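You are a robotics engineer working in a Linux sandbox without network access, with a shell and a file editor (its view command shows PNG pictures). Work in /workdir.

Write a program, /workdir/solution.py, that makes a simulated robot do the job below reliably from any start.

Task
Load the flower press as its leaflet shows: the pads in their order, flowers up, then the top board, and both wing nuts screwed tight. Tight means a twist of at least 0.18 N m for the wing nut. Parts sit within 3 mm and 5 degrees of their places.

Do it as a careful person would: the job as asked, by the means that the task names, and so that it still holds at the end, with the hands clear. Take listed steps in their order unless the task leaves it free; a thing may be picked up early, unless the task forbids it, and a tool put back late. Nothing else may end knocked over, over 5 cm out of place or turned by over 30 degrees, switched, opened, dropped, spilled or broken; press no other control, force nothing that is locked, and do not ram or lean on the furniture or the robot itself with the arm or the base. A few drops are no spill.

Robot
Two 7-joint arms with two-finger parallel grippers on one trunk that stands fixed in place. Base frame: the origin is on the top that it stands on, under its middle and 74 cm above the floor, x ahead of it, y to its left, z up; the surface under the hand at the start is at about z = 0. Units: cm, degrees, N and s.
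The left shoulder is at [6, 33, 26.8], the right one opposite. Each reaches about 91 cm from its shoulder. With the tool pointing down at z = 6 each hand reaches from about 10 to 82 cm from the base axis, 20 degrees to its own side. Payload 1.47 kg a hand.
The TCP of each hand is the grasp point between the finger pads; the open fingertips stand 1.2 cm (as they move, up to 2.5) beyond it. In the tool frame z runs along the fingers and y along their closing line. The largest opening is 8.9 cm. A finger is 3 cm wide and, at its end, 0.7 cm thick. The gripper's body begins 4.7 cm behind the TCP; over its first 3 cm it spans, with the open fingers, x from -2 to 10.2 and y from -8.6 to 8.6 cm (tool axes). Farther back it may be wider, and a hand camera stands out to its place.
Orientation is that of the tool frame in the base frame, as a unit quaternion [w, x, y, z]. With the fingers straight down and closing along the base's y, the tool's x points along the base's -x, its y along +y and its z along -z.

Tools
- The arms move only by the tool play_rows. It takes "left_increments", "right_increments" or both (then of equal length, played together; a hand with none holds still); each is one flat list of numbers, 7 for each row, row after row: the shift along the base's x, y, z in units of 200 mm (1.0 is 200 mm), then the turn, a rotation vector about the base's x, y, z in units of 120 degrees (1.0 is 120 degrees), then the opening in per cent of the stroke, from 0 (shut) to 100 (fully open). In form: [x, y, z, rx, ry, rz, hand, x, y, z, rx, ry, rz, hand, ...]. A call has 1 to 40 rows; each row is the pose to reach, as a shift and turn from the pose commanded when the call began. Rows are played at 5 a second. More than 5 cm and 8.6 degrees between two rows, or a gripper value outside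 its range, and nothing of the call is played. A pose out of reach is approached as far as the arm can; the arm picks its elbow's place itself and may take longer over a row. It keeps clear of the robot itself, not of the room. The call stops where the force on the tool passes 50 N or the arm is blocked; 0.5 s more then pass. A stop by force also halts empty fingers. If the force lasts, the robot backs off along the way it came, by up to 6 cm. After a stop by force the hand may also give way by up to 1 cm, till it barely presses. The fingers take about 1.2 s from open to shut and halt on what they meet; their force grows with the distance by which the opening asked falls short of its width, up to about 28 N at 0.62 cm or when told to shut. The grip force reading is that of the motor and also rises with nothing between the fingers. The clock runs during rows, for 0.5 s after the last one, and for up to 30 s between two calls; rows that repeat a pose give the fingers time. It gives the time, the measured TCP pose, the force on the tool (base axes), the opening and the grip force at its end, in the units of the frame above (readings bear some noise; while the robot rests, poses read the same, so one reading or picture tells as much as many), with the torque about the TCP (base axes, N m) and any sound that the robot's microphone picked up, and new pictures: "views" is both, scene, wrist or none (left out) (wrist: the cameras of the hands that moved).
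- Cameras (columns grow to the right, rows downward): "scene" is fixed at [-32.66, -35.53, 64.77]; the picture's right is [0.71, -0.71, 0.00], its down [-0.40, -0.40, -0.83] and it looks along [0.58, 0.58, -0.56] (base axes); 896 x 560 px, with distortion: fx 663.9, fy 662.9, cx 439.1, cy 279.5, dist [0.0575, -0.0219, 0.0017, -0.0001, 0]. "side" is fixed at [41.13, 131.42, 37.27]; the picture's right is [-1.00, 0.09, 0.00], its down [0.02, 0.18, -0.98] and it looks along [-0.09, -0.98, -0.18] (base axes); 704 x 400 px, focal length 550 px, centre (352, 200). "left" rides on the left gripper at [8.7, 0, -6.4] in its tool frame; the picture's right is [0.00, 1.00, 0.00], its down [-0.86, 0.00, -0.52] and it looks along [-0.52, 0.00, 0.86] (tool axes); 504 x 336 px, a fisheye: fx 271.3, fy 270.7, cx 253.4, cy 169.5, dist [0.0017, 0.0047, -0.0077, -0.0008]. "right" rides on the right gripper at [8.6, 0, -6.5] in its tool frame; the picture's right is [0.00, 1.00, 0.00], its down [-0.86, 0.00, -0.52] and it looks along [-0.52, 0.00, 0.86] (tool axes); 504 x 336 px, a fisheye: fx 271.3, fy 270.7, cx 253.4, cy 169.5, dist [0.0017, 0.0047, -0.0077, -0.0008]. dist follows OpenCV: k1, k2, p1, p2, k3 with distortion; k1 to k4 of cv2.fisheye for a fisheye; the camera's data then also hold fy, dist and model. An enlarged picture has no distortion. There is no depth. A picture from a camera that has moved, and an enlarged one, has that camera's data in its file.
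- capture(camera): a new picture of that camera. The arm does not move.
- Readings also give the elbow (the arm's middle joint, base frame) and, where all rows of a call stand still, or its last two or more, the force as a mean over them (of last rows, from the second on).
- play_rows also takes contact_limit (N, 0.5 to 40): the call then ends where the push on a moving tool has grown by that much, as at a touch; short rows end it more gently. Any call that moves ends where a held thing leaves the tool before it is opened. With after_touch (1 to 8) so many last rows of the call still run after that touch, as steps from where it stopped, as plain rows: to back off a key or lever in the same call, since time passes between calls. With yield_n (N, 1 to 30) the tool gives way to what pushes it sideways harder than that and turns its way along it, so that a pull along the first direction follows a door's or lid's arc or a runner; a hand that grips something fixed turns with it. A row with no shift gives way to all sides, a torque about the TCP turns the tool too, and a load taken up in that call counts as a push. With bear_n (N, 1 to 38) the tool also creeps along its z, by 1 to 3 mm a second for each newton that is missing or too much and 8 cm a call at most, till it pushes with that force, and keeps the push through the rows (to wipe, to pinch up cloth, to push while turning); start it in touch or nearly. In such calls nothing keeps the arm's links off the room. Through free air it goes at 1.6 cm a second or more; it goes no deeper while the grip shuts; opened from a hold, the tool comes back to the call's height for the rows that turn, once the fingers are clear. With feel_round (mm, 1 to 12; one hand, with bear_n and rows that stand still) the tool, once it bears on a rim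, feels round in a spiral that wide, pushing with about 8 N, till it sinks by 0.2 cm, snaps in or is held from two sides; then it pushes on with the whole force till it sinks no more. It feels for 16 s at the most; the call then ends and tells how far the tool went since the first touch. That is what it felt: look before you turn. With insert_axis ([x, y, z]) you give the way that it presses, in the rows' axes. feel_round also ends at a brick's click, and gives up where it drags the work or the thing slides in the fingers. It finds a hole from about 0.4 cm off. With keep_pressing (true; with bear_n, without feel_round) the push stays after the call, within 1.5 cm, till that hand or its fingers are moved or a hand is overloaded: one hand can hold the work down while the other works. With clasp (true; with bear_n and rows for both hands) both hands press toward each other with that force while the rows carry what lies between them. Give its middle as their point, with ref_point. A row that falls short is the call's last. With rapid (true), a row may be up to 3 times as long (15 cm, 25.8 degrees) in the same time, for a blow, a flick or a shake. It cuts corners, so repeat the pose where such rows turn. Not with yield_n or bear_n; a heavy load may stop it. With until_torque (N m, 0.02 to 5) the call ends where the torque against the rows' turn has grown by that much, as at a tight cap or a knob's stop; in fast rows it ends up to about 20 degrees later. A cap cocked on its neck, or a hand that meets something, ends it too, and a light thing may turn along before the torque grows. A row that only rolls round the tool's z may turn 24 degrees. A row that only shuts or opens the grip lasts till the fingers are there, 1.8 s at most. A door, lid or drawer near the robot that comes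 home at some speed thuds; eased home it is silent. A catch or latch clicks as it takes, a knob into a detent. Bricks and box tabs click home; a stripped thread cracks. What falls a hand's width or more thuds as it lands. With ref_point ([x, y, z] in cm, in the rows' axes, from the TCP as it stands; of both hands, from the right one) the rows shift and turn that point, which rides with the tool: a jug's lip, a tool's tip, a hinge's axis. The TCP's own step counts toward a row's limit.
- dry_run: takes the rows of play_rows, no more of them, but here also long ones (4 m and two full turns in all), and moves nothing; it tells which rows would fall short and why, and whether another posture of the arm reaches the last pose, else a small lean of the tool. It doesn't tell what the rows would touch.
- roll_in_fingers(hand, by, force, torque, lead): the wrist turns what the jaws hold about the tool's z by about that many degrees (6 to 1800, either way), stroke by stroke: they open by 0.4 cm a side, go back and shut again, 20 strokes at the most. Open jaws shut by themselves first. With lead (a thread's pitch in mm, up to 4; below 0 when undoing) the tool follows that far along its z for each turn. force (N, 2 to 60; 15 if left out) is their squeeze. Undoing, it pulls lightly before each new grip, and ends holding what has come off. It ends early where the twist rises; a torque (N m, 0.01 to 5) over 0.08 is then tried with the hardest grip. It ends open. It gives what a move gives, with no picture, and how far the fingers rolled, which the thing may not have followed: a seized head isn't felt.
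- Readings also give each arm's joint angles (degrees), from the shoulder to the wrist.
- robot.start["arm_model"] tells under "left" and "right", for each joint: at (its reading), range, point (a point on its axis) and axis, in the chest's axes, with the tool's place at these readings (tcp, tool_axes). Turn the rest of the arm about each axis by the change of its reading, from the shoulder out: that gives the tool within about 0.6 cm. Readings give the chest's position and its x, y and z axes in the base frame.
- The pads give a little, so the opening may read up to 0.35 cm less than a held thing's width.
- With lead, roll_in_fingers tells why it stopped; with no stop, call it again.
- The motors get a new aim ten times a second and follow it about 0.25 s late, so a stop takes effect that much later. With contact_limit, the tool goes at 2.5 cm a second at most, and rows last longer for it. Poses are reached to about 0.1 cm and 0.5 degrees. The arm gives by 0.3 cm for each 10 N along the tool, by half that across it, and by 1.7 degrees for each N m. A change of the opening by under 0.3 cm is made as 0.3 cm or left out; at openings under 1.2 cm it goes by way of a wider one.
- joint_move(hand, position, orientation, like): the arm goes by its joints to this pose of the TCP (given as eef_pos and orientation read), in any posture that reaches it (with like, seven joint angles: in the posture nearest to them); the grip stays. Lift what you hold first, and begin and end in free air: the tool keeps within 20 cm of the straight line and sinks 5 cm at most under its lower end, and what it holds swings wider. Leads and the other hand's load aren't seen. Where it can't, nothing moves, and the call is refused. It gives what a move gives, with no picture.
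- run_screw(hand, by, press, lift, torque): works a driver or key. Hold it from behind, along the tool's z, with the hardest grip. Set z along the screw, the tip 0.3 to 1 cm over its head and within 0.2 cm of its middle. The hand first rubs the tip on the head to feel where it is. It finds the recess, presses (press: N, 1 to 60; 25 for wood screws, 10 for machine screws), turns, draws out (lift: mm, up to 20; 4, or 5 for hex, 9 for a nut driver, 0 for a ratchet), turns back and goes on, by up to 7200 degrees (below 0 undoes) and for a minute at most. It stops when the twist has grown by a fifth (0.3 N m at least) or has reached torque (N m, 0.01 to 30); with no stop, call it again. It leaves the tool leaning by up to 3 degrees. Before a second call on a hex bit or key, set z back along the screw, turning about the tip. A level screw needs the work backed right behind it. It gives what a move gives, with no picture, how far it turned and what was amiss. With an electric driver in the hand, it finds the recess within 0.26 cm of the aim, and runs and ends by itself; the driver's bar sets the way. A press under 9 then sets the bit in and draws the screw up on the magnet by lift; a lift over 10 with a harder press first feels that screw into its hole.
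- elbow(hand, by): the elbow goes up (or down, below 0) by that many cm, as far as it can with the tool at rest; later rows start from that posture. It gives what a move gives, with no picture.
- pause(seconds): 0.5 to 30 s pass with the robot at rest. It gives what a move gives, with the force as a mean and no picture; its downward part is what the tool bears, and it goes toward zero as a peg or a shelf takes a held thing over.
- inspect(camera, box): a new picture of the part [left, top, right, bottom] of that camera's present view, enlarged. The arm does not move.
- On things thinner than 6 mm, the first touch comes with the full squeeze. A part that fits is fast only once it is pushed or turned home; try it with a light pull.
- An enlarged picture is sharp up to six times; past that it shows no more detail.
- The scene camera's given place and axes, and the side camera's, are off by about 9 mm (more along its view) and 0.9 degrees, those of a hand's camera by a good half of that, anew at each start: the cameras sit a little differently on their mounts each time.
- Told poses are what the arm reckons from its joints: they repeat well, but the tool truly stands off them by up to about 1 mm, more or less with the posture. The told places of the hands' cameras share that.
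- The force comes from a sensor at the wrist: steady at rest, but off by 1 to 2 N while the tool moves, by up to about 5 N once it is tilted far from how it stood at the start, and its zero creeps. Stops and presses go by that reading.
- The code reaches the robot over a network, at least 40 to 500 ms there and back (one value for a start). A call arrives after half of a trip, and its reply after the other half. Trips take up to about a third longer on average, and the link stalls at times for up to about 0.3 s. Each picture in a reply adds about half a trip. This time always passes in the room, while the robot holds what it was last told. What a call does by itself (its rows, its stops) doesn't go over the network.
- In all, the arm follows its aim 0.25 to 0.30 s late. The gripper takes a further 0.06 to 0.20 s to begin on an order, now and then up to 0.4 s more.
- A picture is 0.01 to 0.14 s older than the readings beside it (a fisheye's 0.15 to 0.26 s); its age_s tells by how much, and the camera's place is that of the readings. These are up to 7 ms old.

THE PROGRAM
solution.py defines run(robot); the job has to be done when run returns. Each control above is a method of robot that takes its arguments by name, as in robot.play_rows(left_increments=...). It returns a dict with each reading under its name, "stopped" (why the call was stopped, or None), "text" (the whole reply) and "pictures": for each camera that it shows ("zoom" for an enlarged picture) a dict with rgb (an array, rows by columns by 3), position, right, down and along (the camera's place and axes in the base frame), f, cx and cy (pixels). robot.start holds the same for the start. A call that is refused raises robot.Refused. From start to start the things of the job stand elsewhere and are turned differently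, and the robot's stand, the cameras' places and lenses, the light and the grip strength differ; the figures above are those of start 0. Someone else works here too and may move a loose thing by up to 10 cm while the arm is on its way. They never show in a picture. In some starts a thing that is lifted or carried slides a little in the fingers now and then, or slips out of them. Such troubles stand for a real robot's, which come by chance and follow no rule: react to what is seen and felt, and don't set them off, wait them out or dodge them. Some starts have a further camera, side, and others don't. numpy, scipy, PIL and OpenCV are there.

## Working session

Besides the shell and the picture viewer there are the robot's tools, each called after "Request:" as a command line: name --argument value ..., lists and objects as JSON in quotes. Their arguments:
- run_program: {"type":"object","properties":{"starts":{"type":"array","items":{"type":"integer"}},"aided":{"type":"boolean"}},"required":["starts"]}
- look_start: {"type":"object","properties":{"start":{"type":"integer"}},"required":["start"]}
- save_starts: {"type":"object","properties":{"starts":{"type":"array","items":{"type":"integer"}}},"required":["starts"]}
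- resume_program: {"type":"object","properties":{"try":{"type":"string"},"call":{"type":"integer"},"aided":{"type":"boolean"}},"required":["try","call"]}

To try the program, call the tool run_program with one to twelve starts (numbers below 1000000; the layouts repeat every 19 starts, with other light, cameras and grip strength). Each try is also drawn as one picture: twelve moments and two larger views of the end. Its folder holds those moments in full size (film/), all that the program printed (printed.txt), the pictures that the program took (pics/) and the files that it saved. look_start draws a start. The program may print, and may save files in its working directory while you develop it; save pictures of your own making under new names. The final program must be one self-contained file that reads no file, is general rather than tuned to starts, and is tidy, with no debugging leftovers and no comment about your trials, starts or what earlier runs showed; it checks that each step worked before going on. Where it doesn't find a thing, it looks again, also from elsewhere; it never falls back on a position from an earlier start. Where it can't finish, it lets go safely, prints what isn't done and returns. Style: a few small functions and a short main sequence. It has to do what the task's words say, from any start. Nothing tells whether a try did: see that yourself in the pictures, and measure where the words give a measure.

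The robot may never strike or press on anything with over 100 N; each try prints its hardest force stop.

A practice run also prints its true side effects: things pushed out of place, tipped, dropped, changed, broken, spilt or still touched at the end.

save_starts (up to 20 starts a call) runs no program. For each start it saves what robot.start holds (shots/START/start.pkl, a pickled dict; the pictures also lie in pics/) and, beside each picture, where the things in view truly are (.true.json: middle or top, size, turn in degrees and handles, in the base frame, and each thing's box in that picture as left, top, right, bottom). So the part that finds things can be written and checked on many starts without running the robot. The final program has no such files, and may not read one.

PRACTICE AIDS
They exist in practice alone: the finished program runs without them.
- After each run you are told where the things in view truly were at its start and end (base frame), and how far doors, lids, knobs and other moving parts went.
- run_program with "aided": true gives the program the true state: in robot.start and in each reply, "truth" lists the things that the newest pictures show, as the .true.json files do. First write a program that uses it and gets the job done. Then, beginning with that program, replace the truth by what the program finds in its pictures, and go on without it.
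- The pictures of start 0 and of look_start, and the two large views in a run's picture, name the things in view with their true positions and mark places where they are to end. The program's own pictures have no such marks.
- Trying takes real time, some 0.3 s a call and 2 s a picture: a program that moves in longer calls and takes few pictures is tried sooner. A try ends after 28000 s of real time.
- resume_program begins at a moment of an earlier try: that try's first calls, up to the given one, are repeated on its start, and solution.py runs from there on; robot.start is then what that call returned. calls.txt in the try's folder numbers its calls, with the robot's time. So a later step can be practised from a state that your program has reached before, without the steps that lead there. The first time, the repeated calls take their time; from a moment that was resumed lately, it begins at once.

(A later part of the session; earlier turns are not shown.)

Request:
run_program --starts '[78,80,85,86,89,92,94,95,96,97,98,99]' --aided true

```text
start 78: the program ran to its end; ended at 1027 s after 530 calls; force stops 0; side effects: none; picture: runs/047_start78/film.png
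truly, at the start (base frame, cm): press base middle [13.0, 17.4, 4.5], turned -35.0 degrees; buttercup pad middle [33.4, 7.9, 1.3], turned -2.0 degrees; cornflower pad middle [34.2, 34.9, 1.3], turned -2.0 degrees; dog rose pad middle [33.7, 16.9, 1.3], turned -2.0 degrees; plain pad middle [33.9, 25.9, 1.3], turned -2.0 degrees; top board middle [36.0, -13.1, 0.6], turned 16.0 degrees; wing nut middle [20.5, -12.5, 1.1], turned -35.0 degrees; wing nut middle [22.3, -0.6, 1.9], turned 74.0 degrees; leaflet middle [55.4, 17.9, 13.3], turned -90.0 degrees; craft board middle [28.7, 17.5, 0.4], turned -92.0 degrees; welcome sign middle [61.7, -21.4, 2.5], turned -90.0 degrees
truly, at the end (base frame, cm): press base middle [30.5, 3.6, 4.8], turned 173.0 degrees; buttercup pad middle [30.5, 3.6, 2.8], turned -7.0 degrees; cornflower pad middle [30.5, 3.7, 3.7], turned -7.0 degrees; dog rose pad middle [30.4, 3.7, 4.6], turned -7.0 degrees; plain pad middle [30.4, 3.7, 5.5], turned 173.0 degrees; top board middle [30.4, 3.7, 6.6], turned -6.0 degrees; wing nut middle [23.1, 4.5, 8.3], turned 104.0 degrees; wing nut middle [37.8, 2.8, 8.3], turned -87.0 degrees; craft board middle [28.8, 17.5, 0.4], turned -92.0 degrees; leaflet middle [55.4, 17.9, 13.3], turned -90.0 degrees; welcome sign middle [61.7, -21.4, 2.5], turned -90.0 degrees
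805:the right arm finds no way | 879:the right arm fell short: stopped (left hand): the arm was b | 1027:The press is loaded and tight. | 1027:clock 1027.3 cpu 97

start 80: the program ran to its end; ended at 1440 s after 653 calls; force stops 0; side effects: none; picture: runs/047_start80/film.png
truly, at the start (base frame, cm): press base middle [18.8, 17.8, 4.7], turned -92.0 degrees; buttercup pad middle [38.2, 19.1, 1.3], turned 0.0 degrees; cornflower pad middle [38.1, 46.1, 1.3], turned 0.0 degrees; dog rose pad middle [38.2, 28.1, 1.3], turned 0.0 degrees; plain pad middle [38.1, 37.1, 1.3], turned 0.0 degrees; top board middle [38.3, 10.1, 1.4], turned 0.0 degrees; wing nut middle [25.0, 6.5, 1.9], turned 0.0 degrees; wing nut middle [25.3, 0.1, 1.1], turned -108.0 degrees; leaflet middle [60.4, 27.9, 13.3], turned -90.0 degrees; craft board middle [33.2, 28.5, 0.4], turned -90.0 degrees; welcome sign middle [66.7, -11.4, 2.5], turned -90.0 degrees
truly, at the end (base frame, cm): press base middle [34.2, -0.2, 4.0], turned 173.0 degrees; buttercup pad middle [34.3, -0.3, 2.0], turned -7.0 degrees; cornflower pad middle [34.2, -0.2, 2.9], turned -7.0 degrees; dog rose pad middle [34.1, -0.2, 3.8], turned -7.0 degrees; plain pad middle [34.1, -0.2, 4.7], turned -7.0 degrees; top board middle [34.2, -0.2, 5.8], turned -7.0 degrees; wing nut middle [41.5, -1.0, 7.5], turned -127.0 degrees; wing nut middle [26.9, 0.7, 7.5], turned 76.0 degrees; craft board middle [32.3, 34.0, 0.4], turned -88.0 degrees; leaflet middle [60.4, 27.9, 13.3], turned -90.0 degrees; welcome sign middle [66.7, -11.4, 2.5], turned -90.0 degrees
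164:the left arm fell short: stopped (left hand): the held thing | 347:the fingers missed the plain pad | 416:the left arm fell short: stopped (left hand): the held thing | 1439:The press is loaded and tight. | 1439:clock 1439.6 cpu 166

start 85: the program ran to its end; ended at 1311 s after 620 calls; force stops 0; side effects: none; picture: runs/047_start85/film.png
truly, at the start (base frame, cm): press base middle [21.3, 24.3, 4.8], turned -88.0 degrees; buttercup pad middle [37.0, 14.3, 1.3], turned 2.0 degrees; cornflower pad middle [36.2, 41.3, 1.3], turned 2.0 degrees; dog rose pad middle [36.7, 23.3, 1.3], turned 2.0 degrees; plain pad middle [36.4, 32.3, 1.3], turned 2.0 degrees; top board middle [37.2, -2.0, 1.2], turned 59.0 degrees; wing nut middle [21.3, 7.7, 1.9], turned 29.0 degrees; wing nut middle [21.2, -5.3, 1.1], turned -107.0 degrees; leaflet middle [60.4, 22.9, 13.3], turned -90.0 degrees; craft board middle [31.8, 23.6, 0.4], turned -88.0 degrees
truly, at the end (base frame, cm): press base middle [32.1, 6.2, 4.8], turned 176.0 degrees; buttercup pad middle [32.2, 6.2, 2.8], turned -4.0 degrees; cornflower pad middle [32.2, 6.3, 3.7], turned -4.0 degrees; dog rose pad middle [32.2, 6.2, 4.6], turned -3.0 degrees; plain pad middle [32.2, 6.2, 5.5], turned -3.0 degrees; top board middle [32.2, 6.2, 6.6], turned -3.0 degrees; wing nut middle [39.5, 5.7, 8.3], turned -90.0 degrees; wing nut middle [24.8, 6.7, 8.3], turned 104.0 degrees; craft board middle [31.8, 23.6, 0.4], turned -88.0 degrees; leaflet middle [60.4, 22.9, 13.3], turned -90.0 degrees; welcome sign middle [66.7, -16.4, 2.5], turned -90.0 degrees
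156:stopped in row 4 (left hand): the held thing left the tool;  | 207:stopped in row 4 (left hand): the held thing left the tool;  | 350:stopped in row 1 (left hand): the held thing left the tool;  | 457:stopped in row 3 (left hand): the held thing left the tool;  | 1310:The press is loaded and tight. | 1310:clock 1310.9 cpu 180

start 86: the program ran to its end; ended at 1192 s after 576 calls; force stops 0; side effects: none; picture: runs/047_start86/film.png
truly, at the start (base frame, cm): press base middle [22.9, 28.0, 4.8], turned -92.0 degrees; buttercup pad middle [38.0, 17.1, 1.3], turned -2.0 degrees; cornflower pad middle [38.7, 44.1, 1.3], turned -2.0 degrees; dog rose pad middle [38.2, 26.1, 1.3], turned -2.0 degrees; plain pad middle [38.5, 35.1, 1.3], turned -2.0 degrees; top board middle [35.9, 2.4, 1.3], turned 124.0 degrees; wing nut middle [24.2, 9.8, 1.9], turned -175.0 degrees; wing nut middle [23.0, -1.9, 1.1], turned 78.0 degrees; leaflet middle [60.4, 27.9, 13.3], turned -90.0 degrees; craft board middle [33.3, 26.6, 0.4], turned -92.0 degrees
truly, at the end (base frame, cm): press base middle [34.2, 0.0, 4.0], turned 175.0 degrees; buttercup pad middle [34.3, -0.1, 2.0], turned -5.0 degrees; cornflower pad middle [34.3, 0.0, 2.9], turned -5.0 degrees; dog rose pad middle [34.3, 0.0, 3.8], turned -5.0 degrees; plain pad middle [34.3, 0.0, 4.7], turned -5.0 degrees; top board middle [34.3, 0.0, 5.8], turned -4.0 degrees; wing nut middle [26.9, 0.6, 7.5], turned 91.0 degrees; wing nut middle [41.6, -0.7, 7.5], turned -110.0 degrees; craft board middle [33.3, 26.6, 0.4], turned -92.0 degrees; leaflet middle [60.4, 27.9, 13.3], turned -90.0 degrees; welcome sign middle [66.7, -11.4, 2.5], turned -90.0 degrees
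33:the press is not to be seen as it should be | 200:the left arm fell short: stopped (left hand): the held thing | 415:stopped in row 4 (left hand): the held thing left the tool;  | 522:the fingers missed the wing nut | 1192:The press is loaded and tight. | 1192:clock 1192.3 cpu 126

start 89: the program ran to its end; ended at 853 s after 468 calls; force stops 0; side effects: none; picture: runs/047_start89/film.png
truly, at the start (base frame, cm): press base middle [19.4, 14.3, 4.8], turned -75.0 degrees; buttercup pad middle [38.7, 13.4, 1.3], turned 0.0 degrees; cornflower pad middle [38.7, 40.4, 1.3], turned 0.0 degrees; dog rose pad middle [38.7, 22.4, 1.3], turned 0.0 degrees; plain pad middle [38.7, 31.4, 1.3], turned 0.0 degrees; top board middle [38.7, 4.4, 1.4], turned 0.0 degrees; wing nut middle [27.1, 11.4, 1.9], turned -79.0 degrees; wing nut middle [34.7, -10.4, 1.1], turned -61.0 degrees; leaflet middle [59.8, 23.3, 13.3], turned -90.0 degrees; craft board middle [33.8, 22.8, 0.4], turned -90.0 degrees; welcome sign middle [66.7, -16.4, 2.5], turned -90.0 degrees
truly, at the end (base frame, cm): press base middle [32.3, 5.5, 4.8], turned -7.0 degrees; buttercup pad middle [32.4, 5.4, 2.8], turned -7.0 degrees; cornflower pad middle [32.2, 5.5, 3.7], turned -7.0 degrees; dog rose pad middle [32.2, 5.5, 4.6], turned -7.0 degrees; plain pad middle [32.3, 5.5, 5.5], turned -7.0 degrees; top board middle [32.3, 5.5, 6.6], turned -7.0 degrees; wing nut middle [39.7, 4.6, 8.3], turned 145.0 degrees; wing nut middle [25.0, 6.4, 8.3], turned 168.0 degrees; craft board middle [33.8, 22.8, 0.4], turned -90.0 degrees; leaflet middle [59.8, 23.3, 13.3], turned -90.0 degrees; welcome sign middle [66.7, -16.4, 2.5], turned -90.0 degrees
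160:the hand met something over the cornflower pad | 853:The press is loaded and tight. | 853:clock 853.3 cpu 71

start 92: the program ran to its end; ended at 965 s after 437 calls; force stops 0; side effects: none; picture: runs/047_start92/film.png
truly, at the start (base frame, cm): press base middle [17.9, 19.9, 4.5], turned -175.0 degrees; buttercup pad middle [38.7, 8.4, 1.3], turned 0.0 degrees; cornflower pad middle [38.7, 35.4, 1.3], turned 0.0 degrees; dog rose pad middle [38.7, 17.4, 1.3], turned 0.0 degrees; plain pad middle [38.7, 26.4, 1.3], turned 0.0 degrees; top board middle [38.7, -0.6, 1.4], turned 0.0 degrees; wing nut middle [22.2, 11.2, 1.9], turned -96.0 degrees; wing nut middle [37.3, -11.7, 1.1], turned 171.0 degrees; leaflet middle [60.1, 17.0, 13.3], turned -89.0 degrees; craft board middle [33.8, 17.8, 0.4], turned -90.0 degrees; welcome sign middle [66.7, -21.4, 2.5], turned -90.0 degrees
truly, at the end (base frame, cm): press base middle [30.5, 3.5, 4.8], turned 174.0 degrees; buttercup pad middle [30.5, 3.5, 2.8], turned -6.0 degrees; cornflower pad middle [30.4, 3.5, 3.7], turned -6.0 degrees; dog rose pad middle [30.5, 3.5, 4.6], turned -6.0 degrees; plain pad middle [30.5, 3.5, 5.5], turned -6.0 degrees; top board middle [30.5, 3.5, 6.6], turned -6.0 degrees; wing nut middle [37.9, 2.7, 8.3], turned 124.0 degrees; wing nut middle [23.1, 4.3, 8.3], turned -27.0 degrees; craft board middle [33.8, 17.8, 0.4], turned -90.0 degrees; leaflet middle [60.1, 17.0, 13.3], turned -89.0 degrees; welcome sign middle [66.7, -21.4, 2.5], turned -90.0 degrees
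965:The press is loaded and tight. | 965:clock 965.0 cpu 65

start 94: the program ran to its end; ended at 991 s after 439 calls; force stops 0; side effects: none; picture: runs/047_start94/film.png
truly, at the start (base frame, cm): press base middle [21.4, 22.4, 4.8], turned -88.0 degrees; buttercup pad middle [37.1, 12.4, 1.3], turned 2.0 degrees; cornflower pad middle [36.2, 39.4, 1.3], turned 2.0 degrees; dog rose pad middle [36.8, 21.4, 1.3], turned 2.0 degrees; plain pad middle [36.5, 30.4, 1.3], turned 2.0 degrees; top board middle [36.0, -5.0, 1.1], turned -123.0 degrees; wing nut middle [20.1, -8.3, 1.1], turned -103.0 degrees; wing nut middle [19.0, 10.0, 1.9], turned -167.0 degrees; leaflet middle [60.4, 22.9, 13.3], turned -90.0 degrees; craft board middle [31.9, 21.7, 0.4], turned -88.0 degrees; welcome sign middle [66.7, -16.4, 2.5], turned -90.0 degrees
truly, at the end (base frame, cm): press base middle [30.3, 4.7, 4.8], turned -179.0 degrees; buttercup pad middle [30.3, 4.8, 2.8], turned 1.0 degrees; cornflower pad middle [30.3, 4.6, 3.7], turned 1.0 degrees; dog rose pad middle [30.3, 4.7, 4.6], turned 0.0 degrees; plain pad middle [30.3, 4.7, 5.5], turned 0.0 degrees; top board middle [30.3, 4.7, 6.6], turned 0.0 degrees; wing nut middle [37.7, 4.8, 8.3], turned 114.0 degrees; wing nut middle [22.9, 4.6, 8.3], turned 100.0 degrees; craft board middle [31.9, 21.7, 0.4], turned -88.0 degrees; leaflet middle [60.4, 22.9, 13.3], turned -90.0 degrees
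990:The press is loaded and tight. | 990:clock 990.9 cpu 72

start 95: the program ran to its end; ended at 922 s after 441 calls; force stops 0; side effects: none; picture: runs/047_start95/film.png
truly, at the start (base frame, cm): press base middle [18.3, 18.9, 4.8], turned -90.0 degrees; buttercup pad middle [33.7, 8.4, 1.3], turned 0.0 degrees; cornflower pad middle [33.7, 35.4, 1.3], turned 0.0 degrees; dog rose pad middle [33.7, 17.4, 1.3], turned 0.0 degrees; plain pad middle [33.7, 26.4, 1.3], turned 0.0 degrees; top board middle [38.3, -7.7, 1.2], turned -84.0 degrees; wing nut middle [14.6, -11.6, 1.1], turned -155.0 degrees; wing nut middle [22.1, -3.1, 1.9], turned 19.0 degrees; leaflet middle [55.4, 17.9, 13.3], turned -90.0 degrees; craft board middle [28.8, 17.8, 0.4], turned -90.0 degrees; welcome sign middle [61.7, -21.4, 2.5], turned -90.0 degrees
truly, at the end (base frame, cm): press base middle [30.0, 2.9, 4.8], turned -5.0 degrees; buttercup pad middle [30.0, 2.8, 2.8], turned -5.0 degrees; cornflower pad middle [30.0, 2.8, 3.7], turned -5.0 degrees; dog rose pad middle [30.0, 2.8, 4.6], turned -5.0 degrees; plain pad middle [29.9, 2.8, 5.5], turned -5.0 degrees; top board middle [29.9, 2.8, 6.6], turned -5.0 degrees; wing nut middle [22.6, 3.5, 8.3], turned 171.0 degrees; wing nut middle [37.3, 2.2, 8.3], turned -33.0 degrees; craft board middle [28.8, 17.8, 0.4], turned -90.0 degrees; leaflet middle [55.4, 17.9, 13.3], turned -90.0 degrees; welcome sign middle [61.7, -21.4, 2.5], turned -90.0 degrees
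921:The press is loaded and tight. | 921:clock 921.6 cpu 60

start 96: the program ran to its end; ended at 934 s after 434 calls; force stops 0; side effects: none; picture: runs/047_start96/film.png
truly, at the start (base frame, cm): press base middle [21.5, 30.8, 4.8], turned 76.0 degrees; buttercup pad middle [38.1, 18.9, 1.3], turned 0.0 degrees; cornflower pad middle [38.3, 45.9, 1.3], turned 0.0 degrees; dog rose pad middle [17.8, -1.8, 0.5], turned 170.0 degrees; plain pad middle [38.2, 36.9, 1.3], turned 0.0 degrees; top board middle [38.0, 9.9, 1.4], turned 0.0 degrees; wing nut middle [24.7, 9.6, 1.9], turned -169.0 degrees; wing nut middle [41.2, -3.4, 1.1], turned -62.0 degrees; leaflet middle [60.3, 27.7, 13.3], turned -88.0 degrees; craft board middle [33.2, 28.3, 0.4], turned -90.0 degrees; welcome sign middle [66.7, -11.4, 2.5], turned -90.0 degrees
truly, at the end (base frame, cm): press base middle [32.2, 0.9, 4.0], turned -6.0 degrees; buttercup pad middle [32.3, 0.8, 2.0], turned -5.0 degrees; cornflower pad middle [32.3, 0.8, 2.9], turned -5.0 degrees; dog rose pad middle [32.3, 0.8, 3.8], turned -5.0 degrees; plain pad middle [32.3, 0.8, 4.7], turned -5.0 degrees; top board middle [32.2, 0.9, 5.8], turned -6.0 degrees; wing nut middle [39.6, 0.2, 7.5], turned 83.0 degrees; wing nut middle [24.8, 1.6, 7.5], turned 108.0 degrees; craft board middle [33.2, 28.3, 0.4], turned -90.0 degrees; leaflet middle [60.3, 27.7, 13.3], turned -88.0 degrees; welcome sign middle [66.7, -11.4, 2.5], turned -90.0 degrees
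934:The press is loaded and tight. | 934:clock 934.0 cpu 63

start 97: the program ran to its end; ended at 924 s after 476 calls; force stops 0; side effects: none; picture: runs/047_start97/film.png
truly, at the start (base frame, cm): press base middle [13.0, 17.4, 4.5], turned -35.0 degrees; buttercup pad middle [33.4, 7.9, 1.3], turned -2.0 degrees; cornflower pad middle [34.2, 34.9, 1.3], turned -2.0 degrees; dog rose pad middle [33.7, 16.9, 1.3], turned -2.0 degrees; plain pad middle [33.9, 25.9, 1.3], turned -2.0 degrees; top board middle [36.0, -13.1, 0.6], turned 16.0 degrees; wing nut middle [20.5, -12.5, 1.1], turned -35.0 degrees; wing nut middle [22.3, -0.6, 1.9], turned 74.0 degrees; leaflet middle [55.4, 17.9, 13.3], turned -90.0 degrees; welcome sign middle [61.7, -21.4, 2.5], turned -90.0 degrees; craft board middle [28.7, 17.5, 0.4], turned -92.0 degrees
truly, at the end (base frame, cm): press base middle [30.0, 3.9, 4.8], turned 175.0 degrees; buttercup pad middle [30.0, 3.9, 2.8], turned -5.0 degrees; cornflower pad middle [30.0, 3.9, 3.7], turned -5.0 degrees; dog rose pad middle [30.0, 3.8, 4.6], turned -5.0 degrees; plain pad middle [30.0, 3.9, 5.5], turned 175.0 degrees; top board middle [30.0, 3.8, 6.6], turned -5.0 degrees; wing nut middle [22.6, 4.5, 8.3], turned 107.0 degrees; wing nut middle [37.3, 3.3, 8.3], turned -96.0 degrees; craft board middle [28.7, 17.5, 0.4], turned -92.0 degrees; leaflet middle [55.4, 17.9, 13.3], turned -90.0 degrees; welcome sign middle [61.7, -21.4, 2.5], turned -90.0 degrees
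195:the hand met something over the dog rose pad | 924:The press is loaded and tight. | 924:clock 924.2 cpu 81

start 98: the program ran to its end; ended at 1077 s after 484 calls; force stops 0; side effects: none; picture: runs/047_start98/film.png
truly, at the start (base frame, cm): press base middle [14.7, 12.4, 4.7], turned 127.0 degrees; buttercup pad middle [33.3, 9.4, 1.3], turned 2.0 degrees; cornflower pad middle [32.5, 36.4, 1.3], turned 2.0 degrees; dog rose pad middle [33.1, 18.4, 1.3], turned 2.0 degrees; plain pad middle [32.8, 27.4, 1.3], turned 2.0 degrees; top board middle [34.5, -9.4, 1.1], turned -113.0 degrees; wing nut middle [15.8, -12.0, 1.1], turned -110.0 degrees; wing nut middle [22.0, -3.6, 1.9], turned -174.0 degrees; leaflet middle [55.1, 17.9, 13.3], turned -89.0 degrees; craft board middle [28.1, 18.6, 0.4], turned -88.0 degrees; welcome sign middle [61.7, -21.4, 2.5], turned -90.0 degrees
truly, at the end (base frame, cm): press base middle [29.9, 3.8, 4.8], turned 175.0 degrees; buttercup pad middle [29.9, 3.9, 2.8], turned -5.0 degrees; cornflower pad middle [30.0, 3.9, 3.7], turned -5.0 degrees; dog rose pad middle [30.0, 3.7, 4.6], turned -5.0 degrees; plain pad middle [30.0, 3.7, 5.5], turned -5.0 degrees; top board middle [29.9, 3.7, 6.6], turned -5.0 degrees; wing nut middle [22.5, 4.5, 8.3], turned 169.0 degrees; wing nut middle [37.3, 3.1, 8.3], turned -169.0 degrees; craft board middle [28.1, 18.6, 0.4], turned -88.0 degrees; leaflet middle [55.1, 17.9, 13.3], turned -89.0 degrees; welcome sign middle [61.7, -21.4, 2.5], turned -90.0 degrees
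385:the hand met something over the wing nut | 1076:The press is loaded and tight. | 1076:clock 1076.9 cpu 84

start 99: the program ran to its end; ended at 1031 s after 491 calls; force stops 0; side effects: none; picture: runs/047_start99/film.png
truly, at the start (base frame, cm): press base middle [18.8, 17.8, 4.7], turned -92.0 degrees; buttercup pad middle [38.2, 19.1, 1.3], turned 0.0 degrees; cornflower pad middle [38.1, 46.1, 1.3], turned 0.0 degrees; dog rose pad middle [38.2, 28.1, 1.3], turned 0.0 degrees; plain pad middle [38.1, 37.1, 1.3], turned 0.0 degrees; top board middle [38.3, 10.1, 1.4], turned 0.0 degrees; wing nut middle [25.0, 6.5, 1.9], turned 0.0 degrees; wing nut middle [25.3, 0.1, 1.1], turned -108.0 degrees; leaflet middle [60.4, 27.9, 13.3], turned -90.0 degrees; craft board middle [33.2, 28.5, 0.4], turned -90.0 degrees; welcome sign middle [66.7, -11.4, 2.5], turned -90.0 degrees
truly, at the end (base frame, cm): press base middle [34.1, 11.0, 4.8], turned 175.0 degrees; buttercup pad middle [34.2, 11.0, 2.8], turned -5.0 degrees; cornflower pad middle [34.2, 11.0, 3.7], turned -5.0 degrees; dog rose pad middle [34.2, 11.0, 4.6], turned -5.0 degrees; plain pad middle [34.2, 11.0, 5.5], turned -5.0 degrees; top board middle [34.2, 11.0, 6.6], turned -5.0 degrees; wing nut middle [41.5, 10.3, 8.3], turned -119.0 degrees; wing nut middle [26.7, 11.7, 8.3], turned 78.0 degrees; craft board middle [33.2, 28.5, 0.4], turned -90.0 degrees; leaflet middle [60.4, 27.9, 13.3], turned -90.0 degrees; welcome sign middle [66.7, -11.4, 2.5], turned -90.0 degrees
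1031:The press is loaded and tight. | 1031:clock 1031.2 cpu 85
```

```bash
cd /workdir/dev; echo == 78; awk '($1=="." && $2>770 && $2<890) || /Setback/ || /==>/ || /plan/' ../runs/047_start78/trace.txt | grep -v " pic " | tail -75 | cut -c1-230 | grep -v "stroke"; for s in 78 80 85 86 89 92 94 95 96 97 98 99; do echo "-- $s"; sed -n '/RECHECK/,$p' ../runs/047_start$s/trace.txt | grep "close_on\|l stroke" | awk '{for(i=1;i<=NF;i++){if($i=="yaw")y=$(i+1); if($i=="Mz")m=$(i+1)}; printf "%s:%s/%s  ", substr($4,1,6),y,m} END{print ""}'; done
```

```text
== 78
49.4 plan [0.2s] press left grasp [ -7.4   -0.     5.49 -11.77 -11.77 -89.44] w0.8 goal [ 32. -24.   0.] y0 t0
79.3 set_out_base [0.8s] ==> False {}
127.1 set_out_base [0.0s] ==> True {}
127.1 plan [0.9s] buttercup pad left grasp [ 0.    0.    2.28 -0.    0.    0.  ] w5.6 goal [ 31.97 -23.74   1.6 ] y4 t0
162.2 load [2.0s] ==> True {'name': 'buttercup pad'}
162.2 plan [0.6s] cornflower pad left grasp [ 0.    0.    2.28 -0.    0.    0.  ] w5.6 goal [ 32.03 -23.78   2.5 ] y3 t0
196.4 load [1.2s] ==> True {'name': 'cornflower pad'}
196.4 plan [0.6s] dog rose pad left grasp [ 0.    0.    2.28 -0.    0.    0.  ] w5.6 goal [ 32.   -23.77   3.4 ] y3 t0
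228.6 load [1.1s] ==> True {'name': 'dog rose pad'}
228.6 plan [0.7s] plain pad left grasp [ 0.    0.    2.28 -0.    0.    0.  ] w5.6 goal [ 31.96 -23.84   4.3 ] y4 t0
264.6 load [2.0s] ==> True {'name': 'plain pad'}
264.6 plan [0.5s] top board left grasp [ 0.    0.    2.28 -0.    0.    0.  ] w5.6 goal [ 31.96 -23.91   5.2 ] y4 t0
290.9 load [1.7s] ==> True {'name': 'top board'}
290.9 plan [0.0s] wing nut left grasp [ 0.    0.    2.71 -0.    0.    0.  ] w1.8 goal [ 24.77 -24.35   7.25] y90 t0
409.9 start_nut [2.3s] ==> True {'end': -1}
409.9 plan [0.1s] wing nut left grasp [ 0.    0.    2.71 -0.    0.    0.  ] w1.8 goal [ 39.36 -23.52   7.25] y90 t0
525.2 start_nut [2.3s] ==> True {'end': 1}
525.2 plan [0.0s] press left grasp [ 0.    0.    5.33 -0.    0.    0.  ] w5.8 goal [30.   4.   0.8] y0 t0
551.8 tighten [5.1s] ==> False {'end': -1}
703.4 tighten [1.6s] ==> True {'end': -1}
   . 801.7 l grip<release<tighten [37.6   3.44 10.  ] yaw 81 lean 0 F [1.  0.7 0.7] Mz 0.01 gap 4.75 J [ 31   4  12 135  -2  40 126]  
   . 802.8 l move<rise<release<tighten [37.59  3.36 14.02] yaw 81 lean 0 F [0.9 0.8 0.8] Mz -0.01 gap 4.75 J [ 31   0  12 133   0  47 125]  
   . 804.0 r grip<release<tighten [22.78  3.78  7.2 ] yaw 179 lean 15 F [ 0.1  0.7 -0.2] Mz -0.04 gap 7.92 J [ 68   2   1 145 -29  31 -84]  
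   . 805.2 r move<rise<release<tighten [22.77  3.78 14.02] yaw 179 lean 15 F [-0.1  0.7 -0.3] Mz -0.04 gap 7.92 J [ 69  -8   2 143 -21  42 -92]  
Setback: the right arm finds no way
   . 806.8 l grip<release<let_go [37.6   3.34 13.99] yaw 81 lean 0 F [0.8 0.8 1. ] Mz -0.01 gap 7.75 J [ 31   0  12 133   0  47 125]  
   . 807.9 l move<rise<release<let_go [37.6   3.41 17.  ] yaw 81 lean 0 F [1.  1.  0.6] Mz 0.01 gap 7.75 J [ 31  -3  12 131   0  52 124]  
   . 808.9 r grip<release<let_go [22.76  3.78 14.02] yaw 179 lean 15 F [-0.2  1.  -0.1] Mz -0.04 gap 8.88 J [ 69  -8   2 143 -21  42 -92]  
   . 809.9 r move<rise<release<let_go [22.78  3.82 17.02] yaw 179 lean 15 F [ 0.1  1.  -0.2] Mz -0.04 gap 8.88 J [ 69 -11   3 140 -19  48 -94]  
   . 813.0 r travel<rest<survey [ 51.53 -33.02  49.85] yaw -0 lean 10 F [-0.1  0.9  0.1] Mz -0.03 gap 8.88 J [ 2 -5 -2 80  0 95  0]  
   . 815.1 l travel<travel<survey [31.95 22.06 21.56] yaw 40 lean 8 F [0.9 0.6 0.8] Mz -0.02 gap 7.75 J [ 24 -46  -1 159  -1  59  64]  
   . 818.0 l travel<travel<survey [26.25 40.76 25.97] yaw -7 lean 21 F [1.1 0.9 0.7] Mz -0.04 gap 7.75 J [-35 -76   0 165  14  75 -44]  
   . 821.2 l travel<travel<survey [25.09 29.11 26.04] yaw -5 lean 15 F [1.1 1.1 0.8] Mz -0.04 gap 7.75 J [ 17 -78   0 164  -5  80  13]  
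   . 822.9 l travel<travel<survey [23.84 17.39 26.04] yaw -5 lean 26 F [1.1 0.5 0.9] Mz -0.04 gap 7.75 J [ 58 -70   2 165 -20  71  59]  
   . 825.9 l travel<travel<survey [23.19  4.43 26.1 ] yaw 3 lean 25 F [1.2 0.8 0.7] Mz -0.04 gap 7.75 J [ 71 -34   3 146 -26  64  87]  
   . 828.1 l travel<travel<survey [22.48 -8.46 26.03] yaw 11 lean 28 F [1.1 0.6 0.7] Mz -0.03 gap 7.75 J [ 83  -6  -1 121 -31  69 105]  
   . 834.6 l travel<survey [29.55  0.64 25.99] yaw 243 lean 22 F [0.2 0.8 1.2] Mz 0.02 gap 7.75 J [ 44 -20   0 135  24  61 -85]  
   . 837.9 l travel<survey [27.27 22.6  25.98] yaw 202 lean 18 F [0.7 1.  1. ] Mz 0.03 gap 7.75 J [  17  -36   -1  142   10   88 -144]  
   . 853.0 l travel<look_at<find_nuts<survey [20.98  3.19 20.76] yaw 202 lean 0 F [0.7 1.  1. ] Mz 0.00 gap 7.75 J [ 63 -25   1 145   0  61 -95]  
   . 856.7 l travel<look_at<find_nuts<survey [35.71  2.52 20.81] yaw 202 lean 0 F [0.7 0.9 1.1] Mz 0.00 gap 7.75 J [  45   -7    0  128    0   59 -112]  
   . 860.6 l grip<grip_nut<tighten [35.84  2.6  20.77] yaw 202 lean 0 F [0.8 0.8 1.1] Mz 0.01 gap 4.85 J [  45   -7    0  128    0   59 -113]  
   . 866.2 l travel<grip_nut<tighten [37.6   3.28 17.84] yaw 90 lean 0 F [0.6 0.8 1. ] Mz 0.01 gap 4.85 J [ 30  -4  13 130   1  54 132]  
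   . 872.0 l travel<grip_nut<tighten [37.75  3.27 13.98] yaw -76 lean 0 F [0.6 1.1 0.8] Mz 0.01 gap 4.85 J [ 31   0  12 132   0  48 -33]  
   . 874.2 l feel<grip_nut<tighten [37.69  3.27 10.01] yaw -76 lean 0 F [0.7 0.9 0.9] Mz 0.01 gap 4.85 J [ 31   5  12 134  -1  41 -32]  
   . 875.6 l grip<close_on<grip_nut<tighten [37.7   3.24  9.98] yaw -76 lean 0 F [-1.8  0.6  1.2] Mz -0.01 gap 1.80 J [ 31   5  12 134  -1  41 -32]  
   . 876.9 r grip<tighten<tighten [ 51.52 -33.01  49.83] yaw 0 lean 10 F [-0.1  0.9  0. ] Mz -0.03 gap 8.00 J [ 3 -5 -2 80  0 95  0]  
   . 879.5 r travel<tighten<tighten [ 38.04 -10.7   27.41] yaw 139 lean 10 F [ 0.   0.3 -0.1] Mz -0.02 gap 8.00 J [ 47 -20  -6 131 -13  66 -93] ft hand): the arm was blocked (arm near the other arm); the comm 
Setback: the right arm fell short: stopped (left hand): the arm was blocked (arm near the other arm); the commanded pose is now the measured one
   . 880.9 l grip<release<let_go [37.72  3.25  9.98] yaw -76 lean 0 F [0.8 0.8 1. ] Mz 0.01 gap 4.80 J [ 31   5  12 134  -1  41 -32]  
   . 882.0 l move<rise<release<let_go [37.68  3.25 13.94] yaw -76 lean 0 F [0.8 1.  1. ] Mz 0.00 gap 4.80 J [ 31   0  12 132   0  48 -33]  
   . 883.0 r grip<release<let_go [ 38.21 -10.74  27.6 ] yaw 139 lean 10 F [-0.4  0.9 -0.1] Mz -0.02 gap 8.88 J [ 47 -20  -6 131 -13  66 -93]  
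   . 885.7 r travel<rest<survey [ 51.53 -33.05  49.91] yaw -0 lean 10 F [-0.4  0.9 -0.3] Mz -0.03 gap 8.88 J [ 4 -5 -4 80  0 95  0]  
   . 887.5 l travel<travel<survey [32.79 23.07 20.01] yaw -45 lean 8 F [0.8 1.2 0.9] Mz -0.03 gap 4.80 J [ 17 -43   0 159   6  57 -30]  
   . 889.5 l travel<travel<survey [27.96 42.85 26.03] yaw -20 lean 24 F [1.1 0.5 0.8] Mz -0.05 gap 4.80 J [-44 -65   0 162  23  73 -69]  
979.3 tighten [1.5s] ==> True {'end': 1}
1022.1 tighten [1.6s] ==> True {'end': -1}
-- 78
grip<c:-70/-0.05  stroke:-90/0.17  stroke:90/0.01  stroke:82/0.06  stroke:80/0.11  
-- 80
grip<c:82/0.02  stroke:57/0.01  stroke:53/-0.01  
-- 85
grip<c:-72/-0.02  stroke:-90/0.12  stroke:90/-0.01  stroke:79/0.14  stroke:79/0.23  
-- 86
grip<c:-81/0.00  stroke:99/-0.03  stroke:74/-0.09  stroke:68/0.01  
-- 89
grip<c:-6/-0.03  stroke:-36/0.10  stroke:-36/0.21  
-- 92
grip<c:-23/0.00  stroke:-51/0.10  stroke:-52/0.21  
-- 94
grip<c:-75/-0.06  stroke:-90/0.05  stroke:90/-0.01  stroke:77/0.09  stroke:77/0.10  
-- 95
grip<c:-3/-0.03  stroke:-34/0.08  stroke:-34/0.21  
-- 96
grip<c:-67/0.08  stroke:-90/0.13  stroke:90/0.00  stroke:85/0.13  stroke:83/0.14  
-- 97
grip<c:-67/0.05  stroke:-89/-0.04  stroke:91/0.02  stroke:82/0.13  
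-- 98
grip<c:-5/0.07  stroke:-31/0.04  stroke:-33/0.00  
-- 99
grip<c:81/0.09  stroke:56/0.06  stroke:54/0.02  
```

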